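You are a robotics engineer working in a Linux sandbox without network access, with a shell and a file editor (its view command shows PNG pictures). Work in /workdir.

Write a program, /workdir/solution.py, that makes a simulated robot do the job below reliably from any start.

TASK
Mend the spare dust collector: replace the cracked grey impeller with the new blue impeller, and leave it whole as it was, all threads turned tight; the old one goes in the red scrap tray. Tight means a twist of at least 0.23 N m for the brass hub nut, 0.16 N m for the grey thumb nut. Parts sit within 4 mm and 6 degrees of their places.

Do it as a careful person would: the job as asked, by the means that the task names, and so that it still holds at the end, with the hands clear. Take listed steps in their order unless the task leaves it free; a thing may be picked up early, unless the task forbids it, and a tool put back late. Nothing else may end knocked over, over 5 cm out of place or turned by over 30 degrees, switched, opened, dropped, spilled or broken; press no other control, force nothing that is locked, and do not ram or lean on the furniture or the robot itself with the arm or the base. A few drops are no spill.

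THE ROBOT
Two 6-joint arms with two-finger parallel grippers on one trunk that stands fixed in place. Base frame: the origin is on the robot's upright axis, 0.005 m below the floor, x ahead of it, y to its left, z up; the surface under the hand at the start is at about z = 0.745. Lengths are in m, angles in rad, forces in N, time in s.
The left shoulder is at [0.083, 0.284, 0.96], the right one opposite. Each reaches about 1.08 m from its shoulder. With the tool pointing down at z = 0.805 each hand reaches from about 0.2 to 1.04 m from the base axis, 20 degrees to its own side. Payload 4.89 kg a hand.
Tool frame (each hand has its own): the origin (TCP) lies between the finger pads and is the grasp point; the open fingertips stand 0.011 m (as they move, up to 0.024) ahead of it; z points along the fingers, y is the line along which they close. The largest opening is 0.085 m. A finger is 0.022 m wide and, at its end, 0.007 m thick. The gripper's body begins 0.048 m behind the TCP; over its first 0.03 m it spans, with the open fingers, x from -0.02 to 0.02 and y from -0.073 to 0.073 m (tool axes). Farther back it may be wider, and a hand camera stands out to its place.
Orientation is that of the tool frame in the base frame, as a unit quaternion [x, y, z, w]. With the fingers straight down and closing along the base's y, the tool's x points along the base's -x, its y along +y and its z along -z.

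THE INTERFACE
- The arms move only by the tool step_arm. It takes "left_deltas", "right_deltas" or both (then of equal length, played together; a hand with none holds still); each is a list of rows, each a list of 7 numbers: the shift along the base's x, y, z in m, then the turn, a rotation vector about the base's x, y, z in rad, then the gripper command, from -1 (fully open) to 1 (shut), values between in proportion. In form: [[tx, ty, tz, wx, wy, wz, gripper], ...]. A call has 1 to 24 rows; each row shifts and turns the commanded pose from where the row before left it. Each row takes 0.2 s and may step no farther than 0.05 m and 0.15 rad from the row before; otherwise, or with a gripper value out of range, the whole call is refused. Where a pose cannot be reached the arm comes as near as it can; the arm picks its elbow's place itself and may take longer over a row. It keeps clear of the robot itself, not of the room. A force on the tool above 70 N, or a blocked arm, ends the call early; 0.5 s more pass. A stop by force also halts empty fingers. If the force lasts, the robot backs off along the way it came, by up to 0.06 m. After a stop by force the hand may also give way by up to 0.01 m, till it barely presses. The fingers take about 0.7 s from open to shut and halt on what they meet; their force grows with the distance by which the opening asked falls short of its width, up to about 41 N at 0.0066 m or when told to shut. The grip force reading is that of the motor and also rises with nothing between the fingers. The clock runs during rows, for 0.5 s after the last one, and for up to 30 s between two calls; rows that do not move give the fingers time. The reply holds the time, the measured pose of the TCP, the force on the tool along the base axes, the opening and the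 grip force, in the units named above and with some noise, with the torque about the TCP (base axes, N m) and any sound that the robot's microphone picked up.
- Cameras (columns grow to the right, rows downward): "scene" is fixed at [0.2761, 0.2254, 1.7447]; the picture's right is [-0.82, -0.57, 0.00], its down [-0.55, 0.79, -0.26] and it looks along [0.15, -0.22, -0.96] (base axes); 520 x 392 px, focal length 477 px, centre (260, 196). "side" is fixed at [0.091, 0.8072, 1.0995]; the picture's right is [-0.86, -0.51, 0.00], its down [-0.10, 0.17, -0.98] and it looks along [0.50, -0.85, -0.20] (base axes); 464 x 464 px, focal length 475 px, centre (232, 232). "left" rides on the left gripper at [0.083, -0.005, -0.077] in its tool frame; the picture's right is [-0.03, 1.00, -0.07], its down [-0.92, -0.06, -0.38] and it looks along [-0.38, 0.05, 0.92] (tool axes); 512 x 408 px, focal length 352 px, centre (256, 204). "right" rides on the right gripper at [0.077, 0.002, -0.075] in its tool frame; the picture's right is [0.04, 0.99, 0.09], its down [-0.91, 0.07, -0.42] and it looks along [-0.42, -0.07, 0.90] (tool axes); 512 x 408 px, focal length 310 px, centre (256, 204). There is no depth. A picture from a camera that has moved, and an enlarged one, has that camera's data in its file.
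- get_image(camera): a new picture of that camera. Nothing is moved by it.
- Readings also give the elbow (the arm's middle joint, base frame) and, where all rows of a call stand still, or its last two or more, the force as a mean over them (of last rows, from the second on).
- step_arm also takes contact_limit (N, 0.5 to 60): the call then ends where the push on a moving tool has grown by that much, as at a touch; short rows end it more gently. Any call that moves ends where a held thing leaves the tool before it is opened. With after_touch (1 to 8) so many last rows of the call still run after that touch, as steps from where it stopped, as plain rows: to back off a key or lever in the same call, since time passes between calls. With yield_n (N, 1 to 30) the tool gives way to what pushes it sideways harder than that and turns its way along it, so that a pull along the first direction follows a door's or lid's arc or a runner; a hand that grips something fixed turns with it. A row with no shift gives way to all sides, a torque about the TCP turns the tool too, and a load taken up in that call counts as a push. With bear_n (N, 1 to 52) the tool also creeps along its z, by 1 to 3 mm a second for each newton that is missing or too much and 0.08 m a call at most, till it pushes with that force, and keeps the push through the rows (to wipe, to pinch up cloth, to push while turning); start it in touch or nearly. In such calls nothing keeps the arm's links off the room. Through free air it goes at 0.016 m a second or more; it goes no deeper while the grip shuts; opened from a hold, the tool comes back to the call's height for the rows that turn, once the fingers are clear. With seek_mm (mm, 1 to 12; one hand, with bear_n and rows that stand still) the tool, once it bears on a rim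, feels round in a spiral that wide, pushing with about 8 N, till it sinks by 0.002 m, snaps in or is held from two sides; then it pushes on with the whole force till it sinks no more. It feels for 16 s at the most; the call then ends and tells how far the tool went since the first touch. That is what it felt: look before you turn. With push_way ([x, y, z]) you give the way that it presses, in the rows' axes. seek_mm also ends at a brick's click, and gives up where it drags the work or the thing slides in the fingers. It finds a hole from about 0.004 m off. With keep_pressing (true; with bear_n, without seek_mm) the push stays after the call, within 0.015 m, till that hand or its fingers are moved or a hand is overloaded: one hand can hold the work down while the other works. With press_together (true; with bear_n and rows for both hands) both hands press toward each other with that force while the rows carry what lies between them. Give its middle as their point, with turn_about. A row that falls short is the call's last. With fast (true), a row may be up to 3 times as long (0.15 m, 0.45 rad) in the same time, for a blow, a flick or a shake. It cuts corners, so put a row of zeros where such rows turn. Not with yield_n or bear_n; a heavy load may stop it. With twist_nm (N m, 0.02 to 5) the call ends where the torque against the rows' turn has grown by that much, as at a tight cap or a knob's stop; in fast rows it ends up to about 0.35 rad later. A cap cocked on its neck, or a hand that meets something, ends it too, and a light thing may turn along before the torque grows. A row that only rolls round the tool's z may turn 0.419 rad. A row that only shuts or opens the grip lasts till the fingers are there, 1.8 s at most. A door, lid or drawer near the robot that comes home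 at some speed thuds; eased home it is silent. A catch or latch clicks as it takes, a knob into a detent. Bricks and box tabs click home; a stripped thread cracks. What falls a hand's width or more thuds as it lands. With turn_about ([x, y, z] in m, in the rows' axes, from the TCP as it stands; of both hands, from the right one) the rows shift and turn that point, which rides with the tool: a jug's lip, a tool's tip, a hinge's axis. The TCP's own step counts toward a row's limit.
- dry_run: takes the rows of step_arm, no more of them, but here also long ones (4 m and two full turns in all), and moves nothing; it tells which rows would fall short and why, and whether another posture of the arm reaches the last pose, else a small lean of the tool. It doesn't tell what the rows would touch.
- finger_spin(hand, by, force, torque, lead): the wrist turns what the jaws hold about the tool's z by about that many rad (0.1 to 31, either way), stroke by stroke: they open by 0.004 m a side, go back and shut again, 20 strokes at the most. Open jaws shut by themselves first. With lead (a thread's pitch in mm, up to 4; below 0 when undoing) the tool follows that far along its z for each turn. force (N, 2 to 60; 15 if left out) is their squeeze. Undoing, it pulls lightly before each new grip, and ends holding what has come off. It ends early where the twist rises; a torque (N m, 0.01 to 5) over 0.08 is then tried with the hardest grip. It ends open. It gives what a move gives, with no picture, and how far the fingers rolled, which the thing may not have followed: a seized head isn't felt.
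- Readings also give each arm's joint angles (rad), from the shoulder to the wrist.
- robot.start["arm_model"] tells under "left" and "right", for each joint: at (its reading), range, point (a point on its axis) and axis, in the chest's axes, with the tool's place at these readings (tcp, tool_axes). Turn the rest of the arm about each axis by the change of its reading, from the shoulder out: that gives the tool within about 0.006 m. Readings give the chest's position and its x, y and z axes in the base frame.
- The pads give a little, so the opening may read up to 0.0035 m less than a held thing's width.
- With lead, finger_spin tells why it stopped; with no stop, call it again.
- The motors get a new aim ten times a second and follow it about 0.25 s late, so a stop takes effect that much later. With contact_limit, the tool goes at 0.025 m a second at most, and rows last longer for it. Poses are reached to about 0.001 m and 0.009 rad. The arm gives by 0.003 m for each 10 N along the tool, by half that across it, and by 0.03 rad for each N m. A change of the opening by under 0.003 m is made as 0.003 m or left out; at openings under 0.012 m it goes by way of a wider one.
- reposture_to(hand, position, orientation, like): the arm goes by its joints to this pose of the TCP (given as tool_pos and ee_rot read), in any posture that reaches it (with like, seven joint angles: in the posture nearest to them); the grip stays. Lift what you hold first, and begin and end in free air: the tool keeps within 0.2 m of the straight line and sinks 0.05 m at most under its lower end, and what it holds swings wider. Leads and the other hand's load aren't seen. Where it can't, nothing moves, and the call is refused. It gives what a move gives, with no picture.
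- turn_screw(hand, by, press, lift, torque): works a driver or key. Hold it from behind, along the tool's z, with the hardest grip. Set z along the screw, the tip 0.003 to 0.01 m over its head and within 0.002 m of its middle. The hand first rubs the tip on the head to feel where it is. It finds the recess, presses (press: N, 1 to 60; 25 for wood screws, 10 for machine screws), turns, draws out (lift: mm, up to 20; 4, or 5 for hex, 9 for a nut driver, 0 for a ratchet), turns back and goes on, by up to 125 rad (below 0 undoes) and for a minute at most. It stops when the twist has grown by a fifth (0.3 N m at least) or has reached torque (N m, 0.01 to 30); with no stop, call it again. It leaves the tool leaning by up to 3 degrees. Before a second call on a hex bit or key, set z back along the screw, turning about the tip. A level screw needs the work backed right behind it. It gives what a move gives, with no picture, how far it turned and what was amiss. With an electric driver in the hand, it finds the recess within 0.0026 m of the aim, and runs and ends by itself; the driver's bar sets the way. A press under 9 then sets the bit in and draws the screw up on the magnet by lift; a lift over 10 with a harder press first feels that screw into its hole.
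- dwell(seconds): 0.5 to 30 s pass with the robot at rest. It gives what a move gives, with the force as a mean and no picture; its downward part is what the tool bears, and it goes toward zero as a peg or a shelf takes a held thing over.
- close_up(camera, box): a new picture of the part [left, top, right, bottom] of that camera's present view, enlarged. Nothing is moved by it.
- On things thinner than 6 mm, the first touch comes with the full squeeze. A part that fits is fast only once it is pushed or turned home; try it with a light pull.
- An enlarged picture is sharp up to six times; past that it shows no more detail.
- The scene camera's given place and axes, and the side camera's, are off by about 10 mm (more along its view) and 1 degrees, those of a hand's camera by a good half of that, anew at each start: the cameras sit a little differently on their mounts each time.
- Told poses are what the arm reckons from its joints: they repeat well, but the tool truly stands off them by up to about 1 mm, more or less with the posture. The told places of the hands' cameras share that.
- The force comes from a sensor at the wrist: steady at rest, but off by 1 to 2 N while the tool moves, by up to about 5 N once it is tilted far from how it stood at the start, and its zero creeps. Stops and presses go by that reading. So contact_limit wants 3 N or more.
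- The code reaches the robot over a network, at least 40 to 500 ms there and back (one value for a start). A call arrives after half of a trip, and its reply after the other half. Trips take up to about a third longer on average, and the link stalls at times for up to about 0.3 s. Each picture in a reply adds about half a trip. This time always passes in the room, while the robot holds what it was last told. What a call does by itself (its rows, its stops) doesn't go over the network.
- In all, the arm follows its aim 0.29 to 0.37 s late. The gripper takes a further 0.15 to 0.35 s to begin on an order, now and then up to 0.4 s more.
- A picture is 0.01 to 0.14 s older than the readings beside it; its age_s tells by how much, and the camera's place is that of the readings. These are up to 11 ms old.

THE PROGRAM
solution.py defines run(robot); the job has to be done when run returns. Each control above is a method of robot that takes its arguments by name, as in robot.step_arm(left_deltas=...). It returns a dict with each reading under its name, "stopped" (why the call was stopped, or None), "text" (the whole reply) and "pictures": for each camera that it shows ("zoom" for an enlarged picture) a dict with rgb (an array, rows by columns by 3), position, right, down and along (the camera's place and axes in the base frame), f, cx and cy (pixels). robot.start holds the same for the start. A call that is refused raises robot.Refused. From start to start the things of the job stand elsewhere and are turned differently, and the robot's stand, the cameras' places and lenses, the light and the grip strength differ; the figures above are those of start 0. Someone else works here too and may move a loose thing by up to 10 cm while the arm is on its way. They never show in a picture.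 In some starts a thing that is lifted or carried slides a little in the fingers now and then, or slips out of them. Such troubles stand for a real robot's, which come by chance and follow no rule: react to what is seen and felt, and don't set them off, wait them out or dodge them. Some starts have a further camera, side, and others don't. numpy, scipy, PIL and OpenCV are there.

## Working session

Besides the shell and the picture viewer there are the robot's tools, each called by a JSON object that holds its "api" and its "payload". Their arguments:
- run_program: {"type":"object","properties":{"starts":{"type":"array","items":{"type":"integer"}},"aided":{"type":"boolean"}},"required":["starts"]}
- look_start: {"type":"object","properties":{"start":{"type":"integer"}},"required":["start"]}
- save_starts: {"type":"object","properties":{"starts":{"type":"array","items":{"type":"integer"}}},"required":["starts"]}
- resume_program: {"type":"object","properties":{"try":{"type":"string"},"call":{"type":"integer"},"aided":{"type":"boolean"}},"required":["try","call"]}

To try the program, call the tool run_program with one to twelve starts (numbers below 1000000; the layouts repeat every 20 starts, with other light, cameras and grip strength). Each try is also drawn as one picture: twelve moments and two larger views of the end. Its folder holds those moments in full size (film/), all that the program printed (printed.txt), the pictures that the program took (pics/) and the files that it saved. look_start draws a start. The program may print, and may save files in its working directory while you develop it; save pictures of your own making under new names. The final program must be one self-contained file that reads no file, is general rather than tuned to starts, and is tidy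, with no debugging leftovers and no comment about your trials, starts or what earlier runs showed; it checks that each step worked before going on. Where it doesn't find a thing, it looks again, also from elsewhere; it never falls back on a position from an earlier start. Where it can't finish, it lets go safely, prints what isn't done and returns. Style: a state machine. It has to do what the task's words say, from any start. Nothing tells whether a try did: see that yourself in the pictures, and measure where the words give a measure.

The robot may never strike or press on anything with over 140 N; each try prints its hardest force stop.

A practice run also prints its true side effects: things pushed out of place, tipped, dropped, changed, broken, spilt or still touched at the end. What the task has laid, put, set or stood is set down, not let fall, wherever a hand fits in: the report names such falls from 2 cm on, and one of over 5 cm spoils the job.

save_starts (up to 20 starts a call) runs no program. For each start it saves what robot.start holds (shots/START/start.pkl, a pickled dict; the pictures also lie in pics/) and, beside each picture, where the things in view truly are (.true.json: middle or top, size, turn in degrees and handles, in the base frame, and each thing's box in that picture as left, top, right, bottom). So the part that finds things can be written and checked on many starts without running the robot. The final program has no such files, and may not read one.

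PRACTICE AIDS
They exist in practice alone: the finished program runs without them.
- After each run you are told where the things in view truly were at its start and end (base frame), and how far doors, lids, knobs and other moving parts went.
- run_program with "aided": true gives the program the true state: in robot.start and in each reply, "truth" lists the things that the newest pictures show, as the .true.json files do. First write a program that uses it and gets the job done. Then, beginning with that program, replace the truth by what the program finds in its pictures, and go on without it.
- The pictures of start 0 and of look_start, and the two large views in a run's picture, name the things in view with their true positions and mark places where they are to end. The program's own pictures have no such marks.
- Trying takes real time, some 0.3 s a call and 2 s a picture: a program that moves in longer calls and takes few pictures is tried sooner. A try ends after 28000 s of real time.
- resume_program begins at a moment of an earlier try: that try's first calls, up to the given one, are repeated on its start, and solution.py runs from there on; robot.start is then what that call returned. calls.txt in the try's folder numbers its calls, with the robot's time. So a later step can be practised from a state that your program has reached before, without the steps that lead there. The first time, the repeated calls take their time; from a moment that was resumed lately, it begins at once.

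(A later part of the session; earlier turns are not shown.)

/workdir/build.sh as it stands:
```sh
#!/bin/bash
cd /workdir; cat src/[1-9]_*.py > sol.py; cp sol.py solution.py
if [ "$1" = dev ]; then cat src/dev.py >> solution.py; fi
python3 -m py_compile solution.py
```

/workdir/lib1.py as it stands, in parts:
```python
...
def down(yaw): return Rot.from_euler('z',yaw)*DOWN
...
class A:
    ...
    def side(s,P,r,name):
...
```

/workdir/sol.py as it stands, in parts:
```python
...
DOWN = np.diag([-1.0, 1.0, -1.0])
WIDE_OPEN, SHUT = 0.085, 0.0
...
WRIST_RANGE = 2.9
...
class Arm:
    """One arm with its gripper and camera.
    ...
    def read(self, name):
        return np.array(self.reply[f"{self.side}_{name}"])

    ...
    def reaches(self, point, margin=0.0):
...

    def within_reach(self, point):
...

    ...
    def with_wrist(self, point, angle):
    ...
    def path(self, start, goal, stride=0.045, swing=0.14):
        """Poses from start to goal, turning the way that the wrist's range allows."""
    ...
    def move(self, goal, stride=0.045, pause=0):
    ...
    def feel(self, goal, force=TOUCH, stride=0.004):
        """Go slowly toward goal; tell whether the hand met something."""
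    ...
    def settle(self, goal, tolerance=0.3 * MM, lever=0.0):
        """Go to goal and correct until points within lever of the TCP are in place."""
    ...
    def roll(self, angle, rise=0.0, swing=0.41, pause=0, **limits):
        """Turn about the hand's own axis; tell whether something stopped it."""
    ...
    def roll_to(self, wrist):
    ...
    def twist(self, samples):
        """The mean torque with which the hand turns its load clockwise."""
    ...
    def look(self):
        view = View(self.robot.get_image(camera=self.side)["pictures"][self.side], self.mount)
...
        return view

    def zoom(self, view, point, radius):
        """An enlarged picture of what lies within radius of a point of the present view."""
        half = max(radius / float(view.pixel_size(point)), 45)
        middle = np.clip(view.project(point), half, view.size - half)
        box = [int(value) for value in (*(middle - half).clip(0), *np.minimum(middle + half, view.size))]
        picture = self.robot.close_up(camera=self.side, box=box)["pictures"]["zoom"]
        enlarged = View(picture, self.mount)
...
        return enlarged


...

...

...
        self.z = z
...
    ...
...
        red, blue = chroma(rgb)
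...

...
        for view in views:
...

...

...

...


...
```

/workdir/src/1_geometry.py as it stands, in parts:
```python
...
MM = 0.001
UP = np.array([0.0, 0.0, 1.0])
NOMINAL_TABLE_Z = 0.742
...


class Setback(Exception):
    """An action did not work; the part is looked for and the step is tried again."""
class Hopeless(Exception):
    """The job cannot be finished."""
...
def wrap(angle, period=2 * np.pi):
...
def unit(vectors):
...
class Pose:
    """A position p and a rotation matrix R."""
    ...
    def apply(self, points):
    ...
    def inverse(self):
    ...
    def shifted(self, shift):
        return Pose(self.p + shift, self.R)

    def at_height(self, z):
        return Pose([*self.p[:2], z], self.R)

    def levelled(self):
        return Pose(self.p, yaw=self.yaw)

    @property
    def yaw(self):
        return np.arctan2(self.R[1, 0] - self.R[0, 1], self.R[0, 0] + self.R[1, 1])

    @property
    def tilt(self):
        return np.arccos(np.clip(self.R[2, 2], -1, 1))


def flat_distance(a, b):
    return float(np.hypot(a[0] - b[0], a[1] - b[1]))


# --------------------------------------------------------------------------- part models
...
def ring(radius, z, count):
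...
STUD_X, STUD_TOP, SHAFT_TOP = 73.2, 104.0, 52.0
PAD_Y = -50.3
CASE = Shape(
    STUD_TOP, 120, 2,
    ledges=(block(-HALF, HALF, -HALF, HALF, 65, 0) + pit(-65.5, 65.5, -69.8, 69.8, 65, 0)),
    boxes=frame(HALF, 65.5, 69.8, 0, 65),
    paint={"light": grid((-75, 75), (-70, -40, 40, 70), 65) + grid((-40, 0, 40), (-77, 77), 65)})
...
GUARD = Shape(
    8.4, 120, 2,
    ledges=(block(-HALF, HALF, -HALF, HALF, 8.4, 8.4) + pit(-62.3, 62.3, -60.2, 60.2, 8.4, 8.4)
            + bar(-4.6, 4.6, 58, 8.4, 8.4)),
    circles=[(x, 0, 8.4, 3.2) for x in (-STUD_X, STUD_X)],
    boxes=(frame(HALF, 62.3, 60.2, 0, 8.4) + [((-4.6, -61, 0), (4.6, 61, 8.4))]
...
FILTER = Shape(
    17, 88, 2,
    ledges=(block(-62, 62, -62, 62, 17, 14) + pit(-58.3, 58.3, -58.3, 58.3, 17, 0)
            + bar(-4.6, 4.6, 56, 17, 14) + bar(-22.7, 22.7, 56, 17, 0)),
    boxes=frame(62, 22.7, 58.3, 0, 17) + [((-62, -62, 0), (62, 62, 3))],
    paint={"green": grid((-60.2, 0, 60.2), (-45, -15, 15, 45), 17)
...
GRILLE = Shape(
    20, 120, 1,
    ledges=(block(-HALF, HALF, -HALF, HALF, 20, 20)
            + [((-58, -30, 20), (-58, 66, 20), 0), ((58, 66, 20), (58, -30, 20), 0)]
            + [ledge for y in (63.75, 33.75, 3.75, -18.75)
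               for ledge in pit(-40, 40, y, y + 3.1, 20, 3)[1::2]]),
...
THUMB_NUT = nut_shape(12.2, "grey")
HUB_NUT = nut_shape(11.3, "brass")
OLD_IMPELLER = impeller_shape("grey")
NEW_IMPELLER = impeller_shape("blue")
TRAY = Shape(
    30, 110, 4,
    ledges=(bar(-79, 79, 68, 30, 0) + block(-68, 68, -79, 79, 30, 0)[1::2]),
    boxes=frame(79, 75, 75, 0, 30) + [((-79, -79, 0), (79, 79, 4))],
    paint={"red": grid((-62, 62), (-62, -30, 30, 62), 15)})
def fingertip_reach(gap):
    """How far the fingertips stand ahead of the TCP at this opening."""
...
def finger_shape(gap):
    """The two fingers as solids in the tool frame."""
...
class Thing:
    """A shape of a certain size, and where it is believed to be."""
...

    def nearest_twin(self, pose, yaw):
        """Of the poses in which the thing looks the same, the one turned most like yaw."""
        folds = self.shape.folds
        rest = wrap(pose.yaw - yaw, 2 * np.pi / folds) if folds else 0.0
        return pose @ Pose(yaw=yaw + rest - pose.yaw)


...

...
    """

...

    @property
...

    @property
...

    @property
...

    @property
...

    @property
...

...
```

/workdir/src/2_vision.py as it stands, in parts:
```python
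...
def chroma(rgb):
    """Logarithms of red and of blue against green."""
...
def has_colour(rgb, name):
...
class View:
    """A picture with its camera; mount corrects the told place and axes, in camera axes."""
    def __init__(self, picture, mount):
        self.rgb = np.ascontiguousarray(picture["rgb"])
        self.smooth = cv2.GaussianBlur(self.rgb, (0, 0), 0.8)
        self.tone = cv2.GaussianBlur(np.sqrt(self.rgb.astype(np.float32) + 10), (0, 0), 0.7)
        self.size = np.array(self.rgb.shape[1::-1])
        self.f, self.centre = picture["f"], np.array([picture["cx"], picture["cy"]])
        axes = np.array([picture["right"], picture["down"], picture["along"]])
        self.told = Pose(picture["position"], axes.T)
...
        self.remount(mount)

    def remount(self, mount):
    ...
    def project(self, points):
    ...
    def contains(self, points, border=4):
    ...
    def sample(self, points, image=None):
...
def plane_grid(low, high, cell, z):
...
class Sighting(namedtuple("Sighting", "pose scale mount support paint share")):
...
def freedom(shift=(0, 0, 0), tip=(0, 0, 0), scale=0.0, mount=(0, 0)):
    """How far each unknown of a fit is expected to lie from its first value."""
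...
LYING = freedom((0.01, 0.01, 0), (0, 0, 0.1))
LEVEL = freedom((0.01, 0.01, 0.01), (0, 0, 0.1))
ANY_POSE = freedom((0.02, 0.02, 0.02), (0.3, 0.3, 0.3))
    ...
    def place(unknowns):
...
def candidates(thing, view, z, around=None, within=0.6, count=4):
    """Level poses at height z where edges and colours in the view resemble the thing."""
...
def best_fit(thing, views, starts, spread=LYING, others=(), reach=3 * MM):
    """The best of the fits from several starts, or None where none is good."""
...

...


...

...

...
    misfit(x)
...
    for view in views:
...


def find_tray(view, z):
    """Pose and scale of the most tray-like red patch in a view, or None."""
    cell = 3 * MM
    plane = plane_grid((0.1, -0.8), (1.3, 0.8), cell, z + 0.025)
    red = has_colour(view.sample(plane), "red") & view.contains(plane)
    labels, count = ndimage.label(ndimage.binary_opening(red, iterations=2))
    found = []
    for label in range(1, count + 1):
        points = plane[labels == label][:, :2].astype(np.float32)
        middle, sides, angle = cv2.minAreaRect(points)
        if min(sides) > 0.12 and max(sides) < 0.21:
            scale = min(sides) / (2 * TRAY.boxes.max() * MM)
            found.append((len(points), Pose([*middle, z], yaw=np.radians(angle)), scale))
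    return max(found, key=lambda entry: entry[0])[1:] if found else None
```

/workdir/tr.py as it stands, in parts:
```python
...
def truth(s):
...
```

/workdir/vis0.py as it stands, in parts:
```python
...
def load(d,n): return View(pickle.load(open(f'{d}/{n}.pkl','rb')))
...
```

View /workdir/v/m.png

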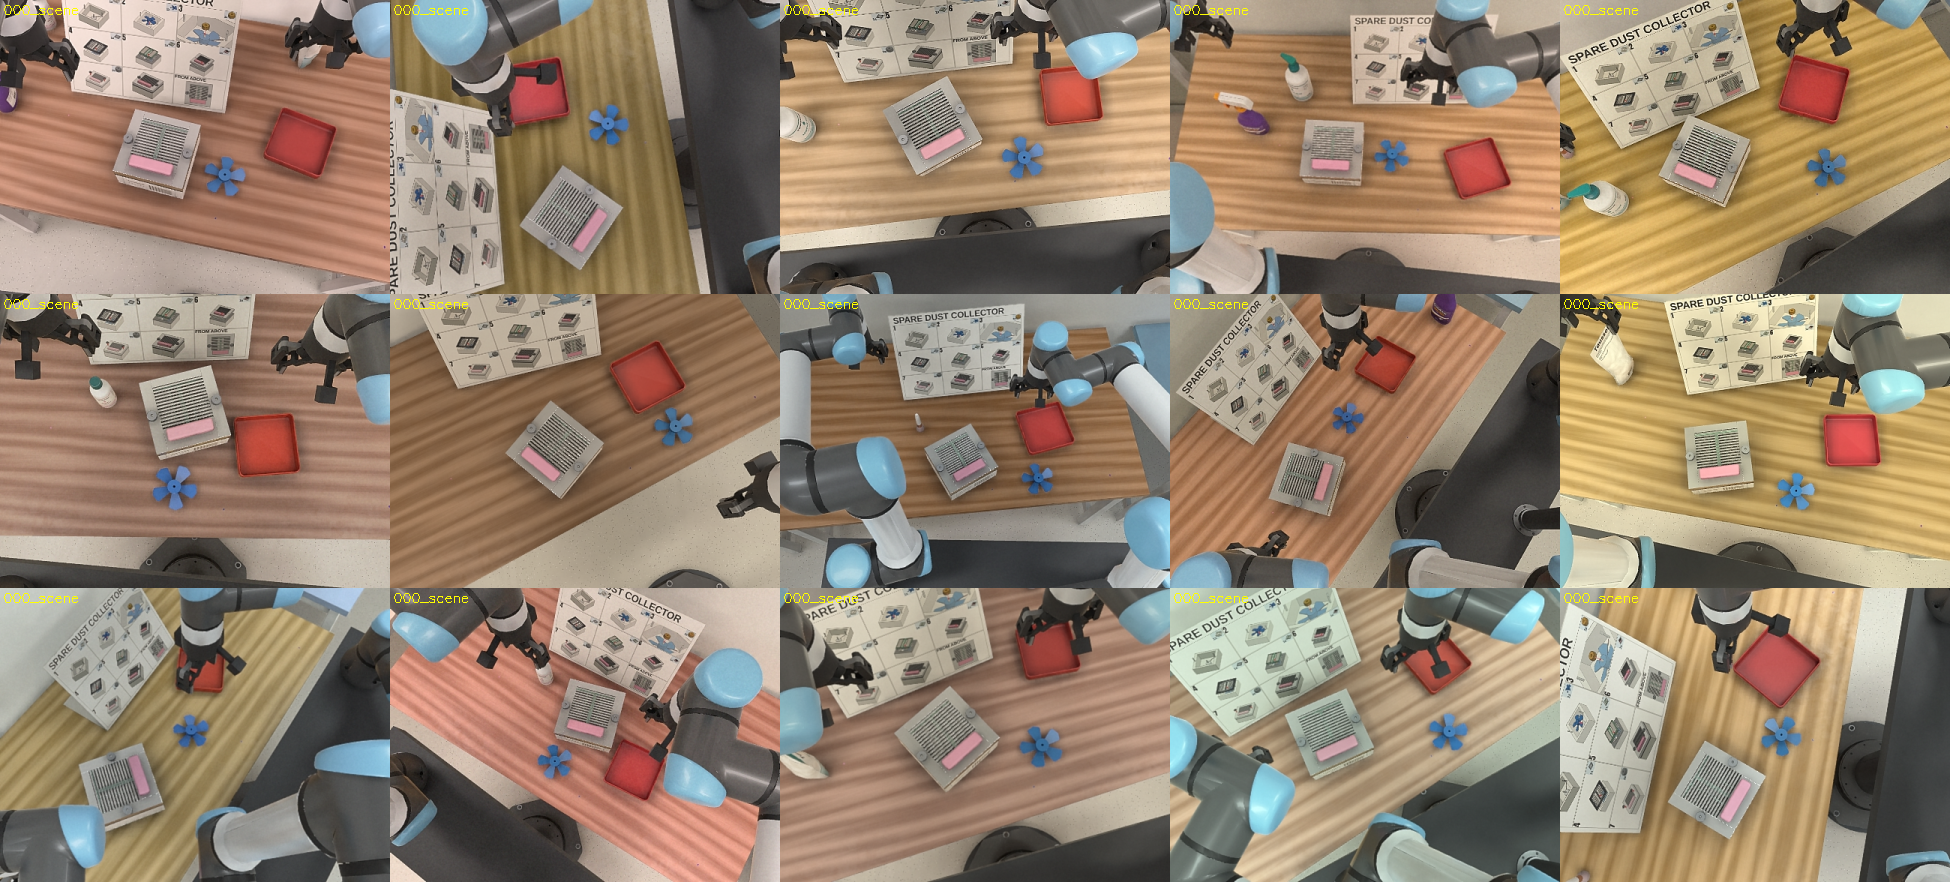

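```bash
cd /workdir; python3 - <<'E'
s=open('src/3_arm.py').read()
s=s.replace("        self.lens = None\n","")
s=s.replace('''        self.lens = self.lens or self.pose.inverse() @ view.told
        view.hand = view.told @ self.lens.inverse()
        view.blockers = [Thing("fingers", finger_shape(self.gap), view.hand @ Pose(R=DOWN), 1.0)]
''','''        view.blockers = [Thing("fingers", finger_shape(self.gap), self.pose @ Pose(R=DOWN), 1.0)]
''')
s=s.replace("enlarged.hand, enlarged.blockers = view.hand, view.blockers","enlarged.blockers = view.blockers")
open('src/3_arm.py','w').write(s)
s=open('src/2_vision.py').read()
s=s.replace("self.hand, self.blockers = None, []","self.blockers = []")
s=s.replace('''def find_tray(''','''def rough_fit(thing, view):
    """Find the thing near its believed place with a camera that is not calibrated yet."""
    starts = [start for rise in np.arange(-0.032, 0.033, 0.008)
              for start in candidates(thing, view, thing.pose.p[2] + rise, thing.pose.p, 0.12, 1)]
    return best_fit(thing, [view], starts, ANY_POSE, reach=5 * MM)


def calibrate(thing, views, sightings, z_spread):
    """The camera's mount and the thing's pose and scale that agree with all sightings."""
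    marks = ring(thing.shape.radius, thing.shape.height, 4) * MM
    seen = [view.project(s.pose.apply(marks * s.scale)) for view, s in zip(views, sightings)]

    def misfit(x):
        points = Pose(x[6:9], yaw=x[9]).apply(marks * x[10])
        errors = [x[:3] / 0.02, x[3:6] / 0.03, [0.3 * (x[8] - thing.pose.p[2]) / z_spread]]
        for view, pixels in zip(views, seen):
            view.remount(x[:6])
            errors.append((view.project(points) - pixels).ravel())
        return np.concatenate(errors)

    told_mount, first = views[0].mount, sightings[0]
    x = optimize.least_squares(misfit, [*told_mount, *first.pose.p, first.pose.yaw, first.scale],
                               loss="cauchy", x_scale=0.01).x
    misfit(x)
    result = fit(Thing(thing.name, thing.shape, scale=x[10]), views, Pose(x[6:9], yaw=x[9]),
                 freedom((3 * MM, 3 * MM, z_spread / 3), (0, 0, 0.02), 0.02, (3 * MM, 0.005)),
                 reach=2 * MM)
    for view in views:
        view.remount(told_mount)
    return result


def find_tray(''')
open('src/2_vision.py','w').write(s)
s=open('src/1_geometry.py').read()
s=s.replace('''    def nearest_twin(self''','''    @property
    def top(self):
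        highest = max([self.shape.height, *(high[2] for _, high in self.shape.boxes)])
        return self.pose.p[2] + highest * self.mm

    def covers(self, points, margin=0.0):
        """Tell for each point whether it lies within margin of the thing, seen from above."""
        local = np.abs(self.pose.levelled().inverse().apply(points)[..., :2])
        if len(self.shape.boxes):
            return local.max(-1) < self.radius / np.sqrt(2) + margin
        return np.linalg.norm(local, axis=-1) < self.radius + margin

    def nearest_twin(self''')
s+='''class Part(Thing):
    """A part that comes out of the unit.  Lengths are in mm at nominal size.

    seat: x and z of its place in the case
    guide: the height at which the stud, shaft or rib that guides it ends
    grip: y and z of the fingertips on it, and the hand's yaw against it
    width, slack: its width there, and how much wider the fingers open
    torque: for a nut, the twist that counts as tight
    """

    def __init__(self, name, shape, seat, guide, grip, width, slack, torque=0.0):
        super().__init__(name, shape)
        self.seat_at, self.guide, self.grip_at = seat, guide, grip
        self.width, self.slack, self.torque = width, slack, torque
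        self.round = not len(shape.boxes)
        self.spot, self.tight = None, False

    @property
    def seat(self):
        return Pose(self.mm * np.array([self.seat_at[0], 0, self.seat_at[1]]))

    @property
    def guided(self):
        """How far above its seat the part meets its guide."""
        return (self.guide - self.seat_at[1]) * self.mm

    @property
    def grip(self):
        y, z, yaw = self.grip_at
        return Pose([0, y * self.mm, z * self.mm + fingertip_reach(self.width * self.mm)], yaw=yaw)

    @property
    def opening(self):
        return self.width * self.mm + self.slack * MM

    @property
    def turns(self):
        """Turns of the hand about its own axis that give an equal grip."""
        count = (self.shape.folds or 12) if self.round else 2
        return [Pose(yaw=2 * np.pi * k / count) for k in range(count)]

    def fills(self, gap):
        return -4.5 * MM < gap - self.width * self.mm < 2.5 * MM


'''
open('src/1_geometry.py','w').write(s)
E
cat > src/4_table.py <<'E'
# --------------------------------------------------------------------------- table

class Table:
    """Where the table is bare, and how high other things on it may stand."""

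    LOW, HIGH, CELL = np.array([-0.1, -0.9]), np.array([1.3, 1.1]), 0.01
    TALLEST = 0.3

    def __init__(self, z):
        self.z = z
        self.cells = plane_grid(self.LOW, self.HIGH, self.CELL, z)
        self.bare = np.zeros(self.cells.shape[:2], bool)
        self.clutter = np.full(self.bare.shape, self.TALLEST)

    def distances(self, point):
        return np.linalg.norm(self.cells[..., :2] - point[:2], axis=-1)

    def index(self, points):
        cells = np.round((np.asarray(points)[..., :2] - self.LOW) / self.CELL).astype(int)
        return tuple(np.moveaxis(cells.clip(0, np.array(self.bare.shape) - 1), -1, 0))

    def wood_in(self, view, middle):
        """The pixels that have the colour which prevails on the table around middle."""
        near = self.cells[(self.distances(middle) < 0.35) & view.contains(self.cells)]
        if len(near) < 300:
            return np.zeros(view.rgb.shape[:2], bool)
        rgb = view.sample(near)
        red, blue = chroma(rgb)
        tints = red + 1j * blue
        trials = tints[(red - blue > 0.2) & ~has_colour(rgb, "red")][::10]
        alike = np.abs(tints - np.append(trials, 1)[:, None]) < 0.07
        usual = alike[alike.sum(1).argmax()]
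        tint, brightness = tints[usual].mean(), np.median(rgb[usual, 1])
        picture = cv2.GaussianBlur(view.rgb, (0, 0), 1.2)
        red, blue = chroma(picture)
        change = (red + 1j * blue - tint) * abs(tint) / tint
        wood = ((np.abs(change.imag) < 0.04 + 0.06 * abs(tint))
                & (change.real > -0.38 * abs(tint)) & (change.real < 0.7 * abs(tint))
                & (picture[..., 1] > 0.45 * brightness))
        return ndimage.binary_erosion(cv2.medianBlur(wood.astype(np.uint8), 5), iterations=2)

    def chart(self, views, things):
        """Clear the space along every line of sight that ends on bare table."""
        middle = things[0].pose.p
        for view in views:
            wood = self.wood_in(view, middle)
            for height in np.arange(0, self.TALLEST, 0.02):
                points = self.cells + height * UP
                pixels = view.project(points).round().clip(0, view.size - 1).astype(int)
                clear = view.contains(points) & wood[pixels[..., 1], pixels[..., 0]]
                self.clutter[clear] = np.minimum(self.clutter[clear], height)
        for thing in things:
            self.clutter[thing.covers(self.cells, 0.02)] = 0
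        patches, _ = ndimage.label(ndimage.binary_opening(self.clutter == 0))
        self.bare = patches == patches[self.index(middle)]
        corners = cv2.convexHull(np.argwhere(self.bare)[:, ::-1].astype(np.int32))
        top = cv2.fillConvexPoly(np.zeros(self.bare.shape, np.uint8), corners, 1)
        top = ndimage.binary_erosion(top, iterations=3)
        self.clutter[(top.cumsum(0) == 0) & top.any(0)] = 0

    def relief(self, things, spared=()):
        """The height to stay above at each cell; clutter next to spared points is left out."""
        heights = self.z + self.clutter
        for point in spared:
            heights[self.distances(point) < 0.16] = self.z
        for thing in things:
            heights = np.maximum(heights, thing.top * thing.covers(self.cells, self.CELL / 2))
        return ndimage.maximum_filter(heights, 3)

    def depth(self, points, relief):
        """How deep each point lies in the relief."""
        return relief[self.index(points)] - points[..., 2]

    def free_spots(self, part, yaw, things, near):
        """Places where the part can lie on bare table apart from the things, nearest first."""
        free = self.bare.copy()
        for thing in things:
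            free &= ~thing.covers(self.cells, 0.015)
        patch = plane_grid((-0.17, -0.17), (0.175, 0.175), self.CELL, 0)
        footprint = Thing(part.name, part.shape, Pose(yaw=yaw), part.scale).covers(
            patch, 0.035 if part.round else 0.02)
        free = ndimage.binary_erosion(free, footprint)
        order = np.argsort(self.distances(near)[free])
        return [Pose(point, yaw=yaw) for point in self.cells[free][order]]


E
cat > src/5_job.py <<'E'
# --------------------------------------------------------------------------- workbench

class Workbench:
    """What is known of the things on the table, and the moves that find and handle them."""

    def __init__(self, robot):
        self.robot = robot
        self.arms = [Arm(robot, "left"), Arm(robot, "right")]
        self.arm = self.arms[0]
        self.table = Table(NOMINAL_TABLE_Z)
        self.case, self.tray = Thing("case", CASE), Thing("scrap tray", TRAY)
        self.thumb_nuts = [
            Part(f"{which} thumb nut", THUMB_NUT, (x, 94.3), STUD_TOP, (0, 2.2, 0), 22.2, 11, 0.16)
            for which, x in (("first", -STUD_X), ("second", STUD_X))]
        self.grille = Part("grille", GRILLE, (0, 74.2), STUD_TOP, (PAD_Y, 22, 0), 29, 20)
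        self.filter = Part("filter", FILTER, (0, 74), 78, (0, 8, np.pi / 2), 9.3, 4.7)
        self.guard = Part("fan guard", GUARD, (0, 65.6), STUD_TOP, (0, 1.2, np.pi / 2), 9.3, 9)
        self.hub_nut = Part("hub nut", HUB_NUT, (0, 43.3), SHAFT_TOP, (0, 2.2, np.pi / 4), 22, 11, 0.23)
        self.old_impeller, self.new_impeller = [
            Part(name, shape, (0, 23), SHAFT_TOP, (0, 11.5, np.pi / 4), 31.7, 11)
            for name, shape in (("cracked impeller", OLD_IMPELLER), ("blue impeller", NEW_IMPELLER))]
        self.covers = [*self.thumb_nuts, self.grille, self.filter, self.guard, self.hub_nut]
        self.parts = [*self.covers, self.old_impeller, self.new_impeller]
        self.load, self.in_hand = None, None

    # ---- where things are

    def others(self, *excepted):
        return [thing for thing in (self.case, self.tray, *self.parts)
                if thing.pose is not None and thing not in excepted]

    def seat(self, part):
        return self.case.pose @ part.seat

    def is_seated(self, part):
        if part.pose is None or part is self.load:
            return False
        error = self.seat(part).inverse() @ part.nearest_twin(part.pose, self.case.pose.yaw)
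        return (np.hypot(*error.p[:2]) < 3 * MM and abs(error.p[2]) < 2 * MM and error.tilt < 0.04
                and (part.round or abs(error.yaw) < 0.06))

    def is_on_thread(self, part):
        error = part.pose.p - self.seat(part).p
        return part.torque and np.hypot(*error[:2]) < 4 * MM and -3 * MM < error[2] < part.guided

    def resting_heights(self, thing):
        """The heights at which the thing can lie, each with what bears it (None: the table)."""
        heights = [(self.table.z, None)]
        if thing in self.parts:
            heights.append((self.seat(thing).p[2], self.case))
            if thing.torque:
                heights.append((self.seat(thing).p[2] + THREAD_LENGTH, self.case))
            if thing.round and self.tray.pose is not None:
                heights.append((self.table.z + TRAY_FLOOR, self.tray))
        return heights

    def bearer_at(self, point):
        return next((thing for thing in (self.case, self.tray)
                     if thing.pose is not None and thing.covers(point)), None)

    # ---- moving

    def outline(self, hand):
        points = self.arm.outline(hand)
        if self.load:
            rim = np.vstack([ring(self.load.radius * share, 0, 16) for share in (0.5, 1)])
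            points = np.vstack([points, (hand @ self.in_hand).apply(rim)])
        return points

    def clear_height(self, start, goal):
        """The lowest height at which hand and load pass over everything between two poses."""
        relief = self.table.relief(self.others(self.load), spared=(start.p, goal.p))
        poses = self.arm.path(start.at_height(0), goal.at_height(0), 0.015, 0.2)
        return self.table.depth(np.vstack([self.outline(pose) for pose in poses]), relief).max() + 0.015

    def travel(self, goal, pause=0):
        """Go up, across and down to goal."""
        arm = self.arm
        if flat_distance(arm.aim.p, goal.p) > 0.012 or abs(wrap(arm.aim.yaw - goal.yaw)) > 0.2:
            z = max(self.clear_height(arm.aim, goal), min(arm.aim.p[2], goal.p[2]))
            if z > arm.aim.p[2] + MM:
                arm.move(arm.aim.at_height(z))
            if not self.load:
                arm.roll_to(arm.wrist(goal))
            if z > goal.p[2] + MM:
                arm.move(goal.at_height(z))
        arm.move(goal, pause=pause)

    def rest(self, arm):
        z = self.table.z + OVERVIEW
        arm.move(arm.aim.at_height(z))
        arm.move(Pose([0.32, 0.68 * arm.sign, z]))

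    def clash(self, hand, relief):
        return float(self.table.depth(self.arm.outline(hand), relief).clip(0, None).sum())

    def usual_yaw(self, part):
        """The hand's yaw for a part in the unit, with the camera on the robot's side."""
        return wrap(self.case.pose.yaw + part.grip.yaw, np.pi / 2 if part.round else np.pi)

    def roomiest(self, part, hands):
        """Of several poses of the hand at one place, the one that keeps clear best."""
        in_unit = self.case.covers(hands[0].p)
        relief = self.table.relief(self.others(part))
        return min(hands, key=lambda hand: (
            abs(self.arm.wrist(hand)) > WRIST_RANGE,
            (0 if in_unit else 50 * self.clash(hand, relief)) + abs(wrap(hand.yaw - self.usual_yaw(part)))))

    def grasp(self, part):
        """The hand's pose for gripping the part where it is."""
        return self.roomiest(part, [part.pose @ part.grip @ turned for turned in part.turns])

    def delivery(self, place):
        """The hand's pose that puts its load at place."""
        turns = self.load.turns if self.load.round else [Pose()]
        return self.roomiest(self.load, [place @ turned @ self.in_hand.inverse() for turned in turns])

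    def choose_spot(self, part, near, arms):
        """A free place on the table for the part, close to near and in reach of the arms."""
        things = self.others(part) + [Thing(other.name, other.shape, other.spot, other.scale)
                                      for other in self.parts if other.spot and other is not part]
        relief = self.table.relief(things)
        start = Pose(self.case.pose.p, yaw=self.usual_yaw(part))
        offers = []
        for spot in self.table.free_spots(part, self.case.pose.yaw, things, near)[::2]:
            hand = Pose((spot @ part.grip).p, start.R)
            if not all(arm.reaches(hand.p, 0.02) for arm in arms):
                continue
            cost = flat_distance(spot.p, near) + 10 * self.clash(hand, relief)
            offers.append((cost, spot, hand))
        if not offers:
            raise Hopeless(f"there is no room on the table for the {part.name}")
        offers = sorted(offers, key=lambda offer: offer[0])[:200:5]
        return min(offers, key=lambda offer: offer[0] + 2 * self.clear_height(start, offer[2]))[1]

    # ---- looking

    def scene_view(self):
        return View(self.robot.get_image(camera="scene")["pictures"]["scene"], np.zeros(6))

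    def look_from(self, hand):
        self.travel(Pose(self.arm.within_reach(hand.p), yaw=hand.yaw), pause=1)
        if self.load:
            self.load.pose = self.arm.pose @ self.in_hand
        return self.arm.look()

    def overviews(self, around):
        """Views from high above a point and from places about it."""
        for offset in ((0, 0), (-0.22, 0), (-0.18, 0.3), (-0.18, -0.3), (0.05, 0.3), (0.05, -0.3)):
            yield self.look_from(Pose([*around[:2] + offset, self.table.z + OVERVIEW]))

    def recognise(self, thing, view, anywhere=True):
        """Update the thing's pose from the view; tell whether it shows there."""
        others = self.others(thing)
        found = []
        for z, bearer in self.resting_heights(thing):
            if thing.pose is not None and (thing not in self.parts
                                           or self.bearer_at(thing.pose.p) is bearer):
                found.append(fit(thing, [view], thing.pose.levelled().at_height(z), LYING, others))
        if anywhere and not any(sighting.score > 0.8 for sighting in found):
            for z, bearer in self.resting_heights(thing):
                found += [fit(thing, [view], start, LYING, others)
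                          for start in candidates(thing, view, z)
                          if thing not in self.parts or self.bearer_at(start.p) is bearer]
        twins = [other for other in others if other.shape is thing.shape]
        found = [sighting for sighting in found
                 if sighting.good and not any(twin.covers(sighting.pose.p) for twin in twins)]
        if found:
            pose = max(found, key=lambda sighting: sighting.score).pose
            thing.pose = thing.nearest_twin(pose, (thing.pose or pose).yaw)
        return bool(found)

    def search(self, thing):
        """Look for the thing from high up, and last with the scene camera."""
        for view in self.overviews((thing.pose or self.case.pose).p):
            if self.recognise(thing, view):
                return
        self.rest(self.arm)
        if not self.recognise(thing, self.scene_view()):
            raise Setback(f"the {thing.name} is nowhere to be seen")

    def locate(self, part):
        """Find the part and measure its pose from close above it."""
        for _ in range(4):
            if part.pose is not None:
                believed = part.pose
                view = self.look_from(self.grasp(part).shifted((0.075 if part.torque else 0.12) * UP))
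                if self.case.covers(believed.p):
                    self.locate_unit(view)
                if self.recognise(part, view):
                    if flat_distance(part.pose.p, believed.p) < 0.02:
                        return
                    continue
            self.search(part)
        raise Setback(f"the {part.name} cannot be made out")

    def locate_unit(self, view):
        """Update the case, and all that sits in it, from its topmost plate in the view."""
        plate = next(filter(self.is_seated, (self.grille, self.guard)), self.case)
        inside = [thing for thing in self.others(self.tray, self.load) if self.case.covers(thing.pose.p)]
        sighting = best_fit(plate, [view], [plate.pose], LYING, self.others(plate), 5 * MM)
        if sighting:
            motion = sighting.pose @ plate.pose.inverse()
            for thing in inside:
                thing.pose = motion @ thing.pose
        return bool(sighting)

    def locate_load(self):
        """Measure how the load sits in the fingers; give the view in which it was seen."""
        part, view = self.load, self.arm.look()
        part.pose = self.arm.pose @ self.in_hand
        close = self.arm.zoom(view, part.pose.apply(part.height / 2 * UP), 0.022) if part.torque else view
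        free = fit(part, [close], part.pose, ANY_POSE, reach=4 * MM)
        level = fit(part, [close], part.pose, LYING)
        sighting = free if free.score > level.score + 0.08 else level
        if not sighting.good:
            raise Setback(f"the {part.name} has shifted in the fingers")
        part.pose = sighting.pose
        self.in_hand = self.arm.pose.inverse() @ part.pose
        return view

    def sight_all_round(self, thing):
        """Views of a thing from six sides, and where each of them shows it."""
        views, sightings = [], []
        size = 0.5 + thing.radius / 0.25
        for wrist, aside, height in ((0, 0, 0.27), (0, 0.08, 0.23), (0, -0.08, 0.23),
                                     (-1.7, 0, 0.16), (1.7, 0, 0.16), (0, 0, 0.13)):
            above = self.arm.with_wrist(thing.pose.p + (thing.height + height * size) * UP, wrist)
            view = self.look_from(above @ Pose([0, aside * size, 0]))
            sighting = rough_fit(thing, view)
            if sighting:
                sighting = sighting._replace(pose=thing.nearest_twin(sighting.pose, thing.pose.yaw))
                thing.pose = sighting.pose.levelled().at_height(thing.pose.p[2])
                views.append(view)
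                sightings.append(sighting)
        if len(views) < 5:
            raise Setback(f"the hand camera does not make out the {thing.name}")
        return views, sightings

    def adopt_calibration(self, thing, result):
        if result.support < 0.75:
            raise Setback(f"the views of the {thing.name} do not agree")
        thing.pose, self.arm.mount, self.arm.calibrated = result.pose, result.mount, True

    # ---- handling

    def reach_for(self, part):
        """Bring the open fingers around the part, with a last look on the way down."""
        arm = self.arm
        arm.grip(part.opening)
        believed = part.pose
        view = self.look_from(self.grasp(part).shifted(0.05 * UP))
        if not self.recognise(part, view, anywhere=False) or flat_distance(believed.p, part.pose.p) > 0.003:
            raise Setback(f"the {part.name} is no longer where it was")
        hand = self.grasp(part)
        entry = part.top - (hand.p[2] - 0.024) + 4 * MM
        arm.settle(hand @ Pose(entry * UP), 0.6 * MM)
        if arm.feel(hand) and arm.pose.p[2] > hand.p[2] + 2.5 * MM:
            raise Setback(f"the fingers met something above the {part.name}")
        if part.round:
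            arm.settle(hand.at_height(max(hand.p[2], arm.aim.p[2])), 0.45 * MM)

    def close_on(self, part):
        self.arm.grip(SHUT)
        if not part.fills(self.arm.gap):
            raise Setback(f"the fingers did not close on the {part.name}")

    def take(self, part):
        self.load, self.in_hand = part, self.arm.pose.inverse() @ part.pose

    def let_go(self):
        self.load.pose = self.arm.pose @ self.in_hand
        self.arm.grip(self.load.opening)
        self.load = None

    def load_height(self):
        return (self.arm.pose @ self.in_hand).p[2]


E
cat > src/6_states.py <<'E'
# --------------------------------------------------------------------------- the job

Step = namedtuple("Step", "goal part")
TAKE_OFF, SCRAP, FIT = "take off", "scrap", "fit"


class Repair(Workbench):
    """The state machine: each state is a method that returns the next one."""

    def __init__(self, robot):
        super().__init__(robot)
        self.steps = ([Step(TAKE_OFF, part) for part in self.covers]
                      + [Step(SCRAP, self.old_impeller), Step(FIT, self.new_impeller)]
                      + [Step(FIT, part) for part in reversed(self.covers)])
        self.tries = Counter()
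        self.resume = self.survey
        self.views = []
        self.place = None

    @property
    def step(self):
        return self.steps[0]

    @property
    def part(self):
        return self.step.part

    def run(self):
        state = self.survey
        while state:
            try:
                state = state()
            except (Setback, self.robot.Refused) as trouble:
                print(f"Setback: {trouble}")
                state = self.recover
            except Hopeless as trouble:
                print(f"Giving up: {trouble}")
                state = self.give_up

    def count_try(self, what, limit):
        self.tries[self.step, what] += 1
        if self.tries[self.step, what] > limit:
            raise Hopeless(f"too many tries to {self.step.goal} the {self.part.name}")

    # ---- getting to know the table

    def survey(self):
        """Find the unit with the scene camera, or else with a hand's camera."""
        for arm in self.arms:
            self.rest(arm)
        z = NOMINAL_TABLE_Z + self.grille.seat.p[2]
        for view in itertools.chain([self.scene_view()], self.overviews(np.array([0.6, 0.1]))):
            sighting = best_fit(self.grille, [view], candidates(self.grille, view, z), LEVEL, reach=6 * MM)
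            if sighting:
                self.grille.pose = sighting.pose.at_height(z)
                self.arms.sort(key=lambda arm: flat_distance(arm.shoulder, self.grille.pose.p))
                self.rest(self.arm)
                self.arm = self.arms[0]
                return self.measure_unit
        raise Setback("the dust collector is nowhere to be seen")

    def measure_unit(self):
        """Calibrate the hand camera on the grille, and take the grille's height by touch."""
        arm, grille = self.arm, self.grille
        arm.grip(WIDE_OPEN)
        self.views, sightings = self.sight_all_round(grille)
        rough = calibrate(grille, self.views, sightings, 0.02)
        self.adopt_calibration(grille, rough)
        grille.scale = rough.scale
        arm.grip(0.02)
        reach = grille.height + fingertip_reach(arm.gap)
        touch = Pose(grille.pose.apply([0, 0.015, reach]), yaw=arm.aim.yaw)
        arm.move(touch.shifted(0.015 * UP))
        if not arm.feel(touch.shifted(-0.015 * UP), stride=2 * MM):
            raise Setback("the fingers did not find the grille")
        grille.pose = grille.pose.at_height(arm.pose.p[2] - reach)
        arm.move(touch.shifted(0.08 * UP))
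        result = calibrate(grille, self.views, sightings, 0.3 * MM)
        self.adopt_calibration(grille, result)
        for thing in (self.case, *self.parts):
            thing.scale = result.scale
        self.case.pose = grille.pose @ grille.seat.inverse()
        for part in (*self.covers, self.old_impeller):
            part.pose = self.seat(part)
        self.table = Table(self.case.pose.p[2])
        return self.chart_table

    def chart_table(self):
        """Find the tray, the blue impeller, and a free place for each part that comes off."""
        self.arm.grip(WIDE_OPEN)
        views = list(self.overviews(self.case.pose.p))
        for view in [*views, self.scene_view()]:
            if self.tray.pose is None:
                self.tray.pose, self.tray.scale = find_tray(view, self.table.z) or (None, 1.0)
            if self.new_impeller.pose is None:
                self.recognise(self.new_impeller, view)
        if self.tray.pose is None or self.new_impeller.pose is None:
            raise Setback("the tray or the blue impeller is nowhere to be seen")
        for view in self.views:
            view.remount(self.arm.mount)
        self.table.chart(views + self.views, self.others())
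        for part in sorted(self.covers, key=lambda part: -part.radius):
            part.spot = self.choose_spot(part, self.case.pose.p, [self.arm])
        self.resume = self.inspect
        return self.inspect

    # ---- one step after the other

    def inspect(self):
        """Look at the present step's part: the step is done, or the part says what to do."""
        goal, part = self.step
        self.count_try("inspect", 9)
        self.arm.grip(part.opening)
        self.locate(part)
        if self.is_done():
            self.steps.pop(0)
            if not self.steps:
                return self.retreat
            self.use(self.arms[0])
            return self.inspect
        if self.is_on_thread(part):
            return self.screw_down if goal == FIT else self.unscrew
        return self.pick_up

    def is_done(self):
        goal, part = self.step
        if goal == FIT:
            return self.is_seated(part) and (part.tight or not part.torque)
        if goal == SCRAP:
            return self.tray.covers(part.pose.p, -0.04) and part.pose.p[2] < self.table.z + 0.012
        return not self.case.covers(part.pose.p, part.radius + 0.02)

    def use(self, arm):
        if arm is not self.arm:
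            self.rest(self.arm)
            self.arm = arm

    def pick_up(self):
        """Grip the part with an arm that can take it on, and lift it off its guide."""
        goal, part = self.step
        self.place = {TAKE_OFF: part.spot, SCRAP: self.tray.pose, FIT: self.seat(part)}[goal]
        deliver = {TAKE_OFF: self.lay_down, SCRAP: self.scrap, FIT: self.insert}[goal]
        able = [arm for arm in self.arms if arm.reaches((part.pose @ part.grip).p)]
        if not able:
            raise Hopeless(f"the {part.name} is out of reach")
        direct = [arm for arm in able if arm.reaches((self.place @ part.grip).p)]
        if not direct:
            self.place, deliver = self.choose_spot(part, part.pose.p, self.arms), self.lay_down
        if (direct or able)[0] is not self.arm:
            self.use((direct or able)[0])
            if not self.arm.calibrated:
                self.adopt_calibration(part, calibrate(part, *self.sight_all_round(part), 0.3 * MM))
            return self.inspect
        self.reach_for(part)
        self.close_on(part)
        self.take(part)
        gripped = self.arm.aim
        rise = 6 * MM + part.guided * self.case.covers(part.pose.p)
        if self.arm.feel(gripped.shifted(rise * UP), force=7) and part.fills(self.arm.gap):
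            self.arm.feel(gripped, force=7)
            self.let_go()
            raise Setback(f"the {part.name} sticks")
        return deliver

    def lay_down(self):
        """Set the load down at the chosen place, by touch."""
        part, arm = self.load, self.arm
        self.check_grip()
        self.travel(self.delivery(self.place).shifted(0.025 * UP), pause=1)
        hand = self.delivery(self.place)
        arm.move(hand.shifted(0.012 * UP))
        touched = arm.feel(hand.shifted(-8 * MM * UP), stride=3 * MM)
        self.check_grip()
        if not touched or self.load_height() > self.place.p[2] + 9 * MM:
            self.table.bare &= self.table.distances(self.place.p) > 0.03
            part.spot = None
            raise Setback(f"the {part.name} did not come to rest where it should")
        self.let_go()
        return self.inspect

    def scrap(self):
        """See that the tray is still there, and lay the load into its middle."""
        for _ in range(3):
            believed = self.tray.pose
            view = self.look_from(self.delivery(believed).shifted(0.11 * UP))
            if not self.recognise(self.tray, view):
                self.search(self.tray)
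            elif flat_distance(believed.p, self.tray.pose.p) < 0.02:
                break
        if not self.arm.reaches(self.tray.pose.p):
            raise Setback("the tray is out of this arm's reach")
        self.place = self.tray.pose.shifted(TRAY_FLOOR * UP)
        return self.lay_down

    def insert(self):
        """Bring the load over its guide and lower it; feel around where it catches."""
        part, arm = self.load, self.arm
        self.check_grip()
        self.travel(self.delivery(self.seat(part)).shifted((part.guided + 0.025) * UP), pause=1)
        view = self.locate_load()
        self.locate_unit(view)
        seat = self.seat(part)
        arm.zoom(view, seat.p + part.guided * UP, 0.02)
        hand = self.delivery(seat)
        rest = THREAD_LENGTH if part.torque else 0.0
        if part.torque:
            spin = WRIST_RANGE - arm.wrist(hand)
            hand = seat @ Pose(yaw=spin) @ seat.inverse() @ hand
            arm.roll_to(WRIST_RANGE)
        for offset in MM * np.vstack([(0, 0, 0), ring(1.1, 0, 6), ring(2.2, 0, 8)]):
            arm.settle(hand.shifted(offset + (part.guided + 3 * MM) * UP), lever=0 if part.round else 0.075)
            touched = arm.feel(arm.aim.at_height(hand.p[2] + rest - 4 * MM), stride=3 * MM)
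            self.check_grip()
            if not touched:
                raise Setback(f"the {part.name} met nothing at its seat")
            if self.load_height() - seat.p[2] < rest + 1.8 * MM:
                if part.torque:
                    return self.screw_down
                self.let_go()
                return self.inspect
            arm.move(arm.aim.at_height(hand.p[2] + part.guided + 3 * MM), stride=0.01)
        raise Setback(f"the {part.name} does not go onto its seat")

    def check_grip(self):
        if not self.load.fills(self.arm.gap):
            raise Setback(f"the {self.load.name} slipped out of the fingers")

    # ---- threads

    def unscrew(self):
        """Turn the nut up its thread stroke by stroke, till a light pull lifts it."""
        nut, arm = self.part, self.arm
        self.reach_for(nut)
        gripped = arm.pose.inverse() @ nut.pose
        to_go = self.seat(nut).p[2] + THREAD_LENGTH - nut.pose.p[2]
        for stroke in range(12):
            arm.grip(nut.opening)
            arm.roll_to(-WRIST_RANGE)
            self.close_on(nut)
            if stroke == 0:
                arm.move(arm.aim.shifted(-PRESS * UP))
                arm.roll(0.5, swing=0.1)
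                arm.move(arm.aim.shifted(PRESS * UP))
            if arm.roll(WRIST_RANGE - arm.wrist(arm.aim), STROKE_RISE):
                raise Setback(f"the {nut.name} does not turn")
            to_go -= STROKE_RISE
            if to_go < 0.5 * MM and not arm.feel(arm.aim.shifted(7 * MM * UP), stride=2 * MM):
                self.load, self.in_hand = nut, Pose(gripped.p * UP)
                self.place = nut.spot
                return self.lay_down
        raise Setback(f"the {nut.name} does not come off")

    def screw_down(self):
        """Turn the nut down its thread stroke by stroke, till it begins to bear."""
        nut, arm = self.part, self.arm
        if not self.load:
            self.reach_for(nut)
        self.load, nut.pose = None, self.seat(nut)
        lowest = (nut.pose @ nut.grip).p[2]
        height = arm.pose.p[2]
        for stroke in range(12):
            if stroke or arm.opening != SHUT:
                arm.grip(nut.opening)
                arm.roll(WRIST_RANGE - arm.wrist(arm.aim), height - arm.aim.p[2])
                self.close_on(nut)
            arm.move(arm.aim.at_height(height - 2 * MM))
            height = max(height - STROKE_RISE, lowest)
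            if arm.roll(-WRIST_RANGE - arm.wrist(arm.aim), -STROKE_RISE,
                        swing=0.41 if height > lowest + 2 * MM else 0.2, twist_nm=0.12):
                return self.tighten
        raise Setback(f"the {nut.name} does not take its thread")

    def tighten(self):
        """Turn the nut in small steps, holding the unit down, till the twist is well over tight."""
        nut, arm = self.part, self.arm
        arm.grip(nut.opening)
        arm.roll_to(WRIST_RANGE)
        arm.move(arm.aim.levelled().at_height((nut.pose @ nut.grip).p[2] + 0.5 * MM), pause=2)
        zero = arm.twist(2)
        self.close_on(nut)
        arm.move(arm.aim.shifted(-PRESS * UP))
        twists = [0.0]
        while arm.wrist(arm.aim) > 0.1 - WRIST_RANGE and not nut.tight:
            arm.roll(-0.07, pause=2)
            twists.append(arm.twist(4 if arm.twist(1) - zero > nut.torque else 1) - zero)
            firm = sum(twist > nut.torque + 0.04 for twist in twists)
            nut.tight = firm >= 2 and twists[-1] > nut.torque + 0.15 or firm >= 8
        print("twists", np.round(twists, 2))
        arm.roll(0.03, PRESS)
        arm.grip(nut.opening)
        return self.inspect

    # ---- endings

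    def recover(self):
        """Get the hand free; a part that is still held is laid on the table first."""
        self.count_try("recover", 6)
        arm, part = self.arm, self.load
        arm.aim = arm.pose
        if part and not part.fills(arm.gap):
            self.let_go()
        elif not part and arm.opening == SHUT:
            arm.grip(min(max(arm.gap + 0.008, self.part.opening), WIDE_OPEN))
        arm.feel(arm.aim.shifted(0.04 * UP), force=8)
        if self.load:
            self.place = part.spot = part.spot or self.choose_spot(part, arm.aim.p, [arm])
            return self.lay_down
        return self.resume

    def retreat(self):
        try:
            self.rest(self.arm)
        except (Setback, self.robot.Refused) as trouble:
            print(f"The hand could not withdraw: {trouble}")
        for goal, part in self.steps:
            print(f"Not done: {goal} the {part.name}")
        if not self.steps:
            print("The dust collector is mended.")

    def give_up(self):
        """Lower a part that is still held until it rests, and let go of it."""
        if self.load:
            self.arm.feel(self.arm.aim.at_height(self.table.z + 0.02))
            self.let_go()
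        elif self.arm.opening == SHUT:
            self.arm.grip(self.part.opening)
        return self.retreat


def run(robot):
    Repair(robot).run()
E
python3 - <<'E'
s=open('/workdir/src/1_geometry.py').read()
s=s.replace("NOMINAL_TABLE_Z = 0.742\n","NOMINAL_TABLE_Z = 0.742\nOVERVIEW = 0.38\nTRAY_FLOOR = 0.004\nTHREAD_LENGTH = 0.0063\nSTROKE_RISE = 0.00092\nPRESS = 0.005\n")
open('/workdir/src/1_geometry.py','w').write(s)
E
cat > src/dev.py <<'E'


# ---- dev harness
import sys, pickle, time, traceback, os
np.set_printoptions(precision=4, suppress=True, linewidth=200)
class Spy:
    def __init__(s, r):
        s.r = r; s.Refused = r.Refused; s.start = r.start; s.n = 0; s.t = 0; s.truth = {}
    def __getattr__(s, name):
        if name.startswith('__'): raise AttributeError(name)
        def call(**kw):
            s.n += 1
            try: o = getattr(s.r, name)(**kw)
            except s.r.Refused as e:
                print('  #%d REFUSED' % s.n, name, e); raise
            s.t = o.get('t', s.t)
            if o.get('pictures'):
                for c, p in o['pictures'].items():
                    q = dict(p); q['rgb'] = cv2.imencode('.png', p['rgb'])[1]; q['truth'] = o.get('truth')
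                    pickle.dump(q, open('p%04d.pkl' % s.n, 'wb')); p['n'] = s.n
                    print('  #%d pic %s' % (s.n, c))
                for t in o.get('truth') or []:
                    if 'centre' in t and any(k in t['name'] for k in ('case', 'nut', 'grille', 'filter', 'guard', 'impeller', 'tray')) and 'goal' not in t['name']:
                        key = (t['name'], tuple(t['centre']), t['yaw'], t['tilt'])
                        if key not in s.truth: s.truth[key] = 1; print('      T', t['name'], t['centre'], t['yaw'], t['tilt'], t['foot_top_z'])
            else:
                h = 'right' if 'right_deltas' in kw else 'left'
                rows = np.array(kw.get(h + '_deltas', [[0] * 7]))
                ex = ' | '.join(l for l in o['text'].split('\n') if not l.startswith(('left_', 'right_', 'chest', 't:')) and 'joints allow' not in l)
                R = Pose(R=Rotation.from_quat(o[h + '_ee_rot']).as_matrix() @ DOWN)
                print('  #%d %.0f %s %s n%d d%s w%.2f' % (s.n, s.t, name[:4], h[0], len(rows), (rows[:, :3].sum(0) * 1e3).round(1).tolist(), rows[:, 5].sum()), {k: v for k, v in kw.items() if 'deltas' not in k} or '',
                      o[h + '_tool_pos'], 'y%.1f t%.1f' % (np.degrees(R.yaw), np.degrees(R.tilt)), 'F', o[h + '_ft_force'], 'T', o[h + '_ft_torque'], 'g', o[h + '_finger_gap'], o[h + '_gripper_force'], ex[:230])
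            return o
        return call
_fit, _view = fit, View.__init__
def _vinit(self, picture, mount):
    _view(self, picture, mount); self.n = picture.get('n')
View.__init__ = _vinit
def fit(thing, views, start, spread=LYING, others=(), reach=3 * MM):
    s = _fit(thing, views, start, spread, others, reach)
    who = sys._getframe(1).f_code.co_name
    if s.score > 0.45 or who not in ('<listcomp>',):
        if not any(f.name == 'rough_fit' for f in traceback.extract_stack(limit=5)):
            print('    fit', thing.name, '#%s' % views[0].n, 'dof%d' % (spread > 0).sum(), s.pose.p, 'yaw %.1f tilt %.1f sc %.3f sup %.2f paint %.2f share %.2f' % (np.degrees(s.pose.yaw), np.degrees(s.pose.tilt), s.scale, s.support, s.paint, s.share), 'moved', ((s.pose.p - start.p) * 1e3).round(1))
    return s
class _P(pickle.Pickler):
    def persistent_id(self, o):
        if isinstance(o, Spy): return 'robot'
        for k, v in globals().items():
            if v is o and isinstance(o, (Shape, type)) and getattr(o, '__module__', __name__) == __name__: return k
class _U(pickle.Unpickler):
    def persistent_load(self, k): return self.robot if k == 'robot' else globals()[k]
def _wrap_state(name):
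    f = getattr(Repair, name)
    def g(self):
        r = self.robot
        print('STATE', name, '%s %s' % (self.step.goal, self.part.name) if self.steps else '', 't=%.0f call=%d cpu=%.0f' % (r.t, r.n, time.process_time()))
        if name not in ('survey', 'measure_unit', 'chart_table') and not getattr(r, 'offline', 0) == 1:
            d = {k: v for k, v in self.__dict__.items() if k not in ('views', 'resume')}
            d['table'] = (self.table.z, self.table.bare, self.table.clutter.astype(np.float16))
            with open('ck%04d_%s.pkl' % (r.n, name), 'wb') as fh: _P(fh).dump(d)
        return f(self)
    g.__name__ = name; setattr(Repair, name, g)
for _n, _f in list(vars(Repair).items()):
    if _n in 'survey measure_unit chart_table inspect pick_up lay_down scrap insert unscrew screw_down tighten recover retreat give_up final_check right_up'.split(): _wrap_state(_n)
def restore(robot, path):
    job = Repair.__new__(Repair); fresh = Repair(robot); job.__dict__.update(fresh.__dict__)
    u = _U(open(path, 'rb')); u.robot = robot; d = u.load()
    z, bare, clutter = d.pop('table'); job.__dict__.update(d); job.table = Table(z); job.table.bare = bare; job.table.clutter = clutter.astype(float)
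    job.resume = job.inspect
    return job
RESUME = None
def run(robot):
    out = sys.stdout; sys.stdout = open('log.txt', 'w', buffering=1); spy = Spy(robot)
    try:
        if RESUME:
            import base64, zlib
            open('resume.pkl', 'wb').write(zlib.decompress(base64.b64decode(RESUME[2])))
            if 'left_tool_pos' not in spy.start: spy.start = robot.dwell(seconds=0.5)
            job = restore(spy, 'resume.pkl'); spy.n = RESUME[0]; job.survey = getattr(job, RESUME[1])
        else: job = Repair(spy)
        job.run()
    except Exception: traceback.print_exc(file=sys.stdout); print('CRASH')
    sys.stdout.flush(); sys.stdout = out
    for l in open('log.txt'):
        if l.startswith(('Setback', 'Giving', 'CRASH', 'The ')): print(l[:110].rstrip())
E
./build.sh dev; wc -l sol.py; python3 -m pyflakes sol.py 2>&1 | head
```

```text
1521 sol.py
python3.13: No module named pyflakes
```

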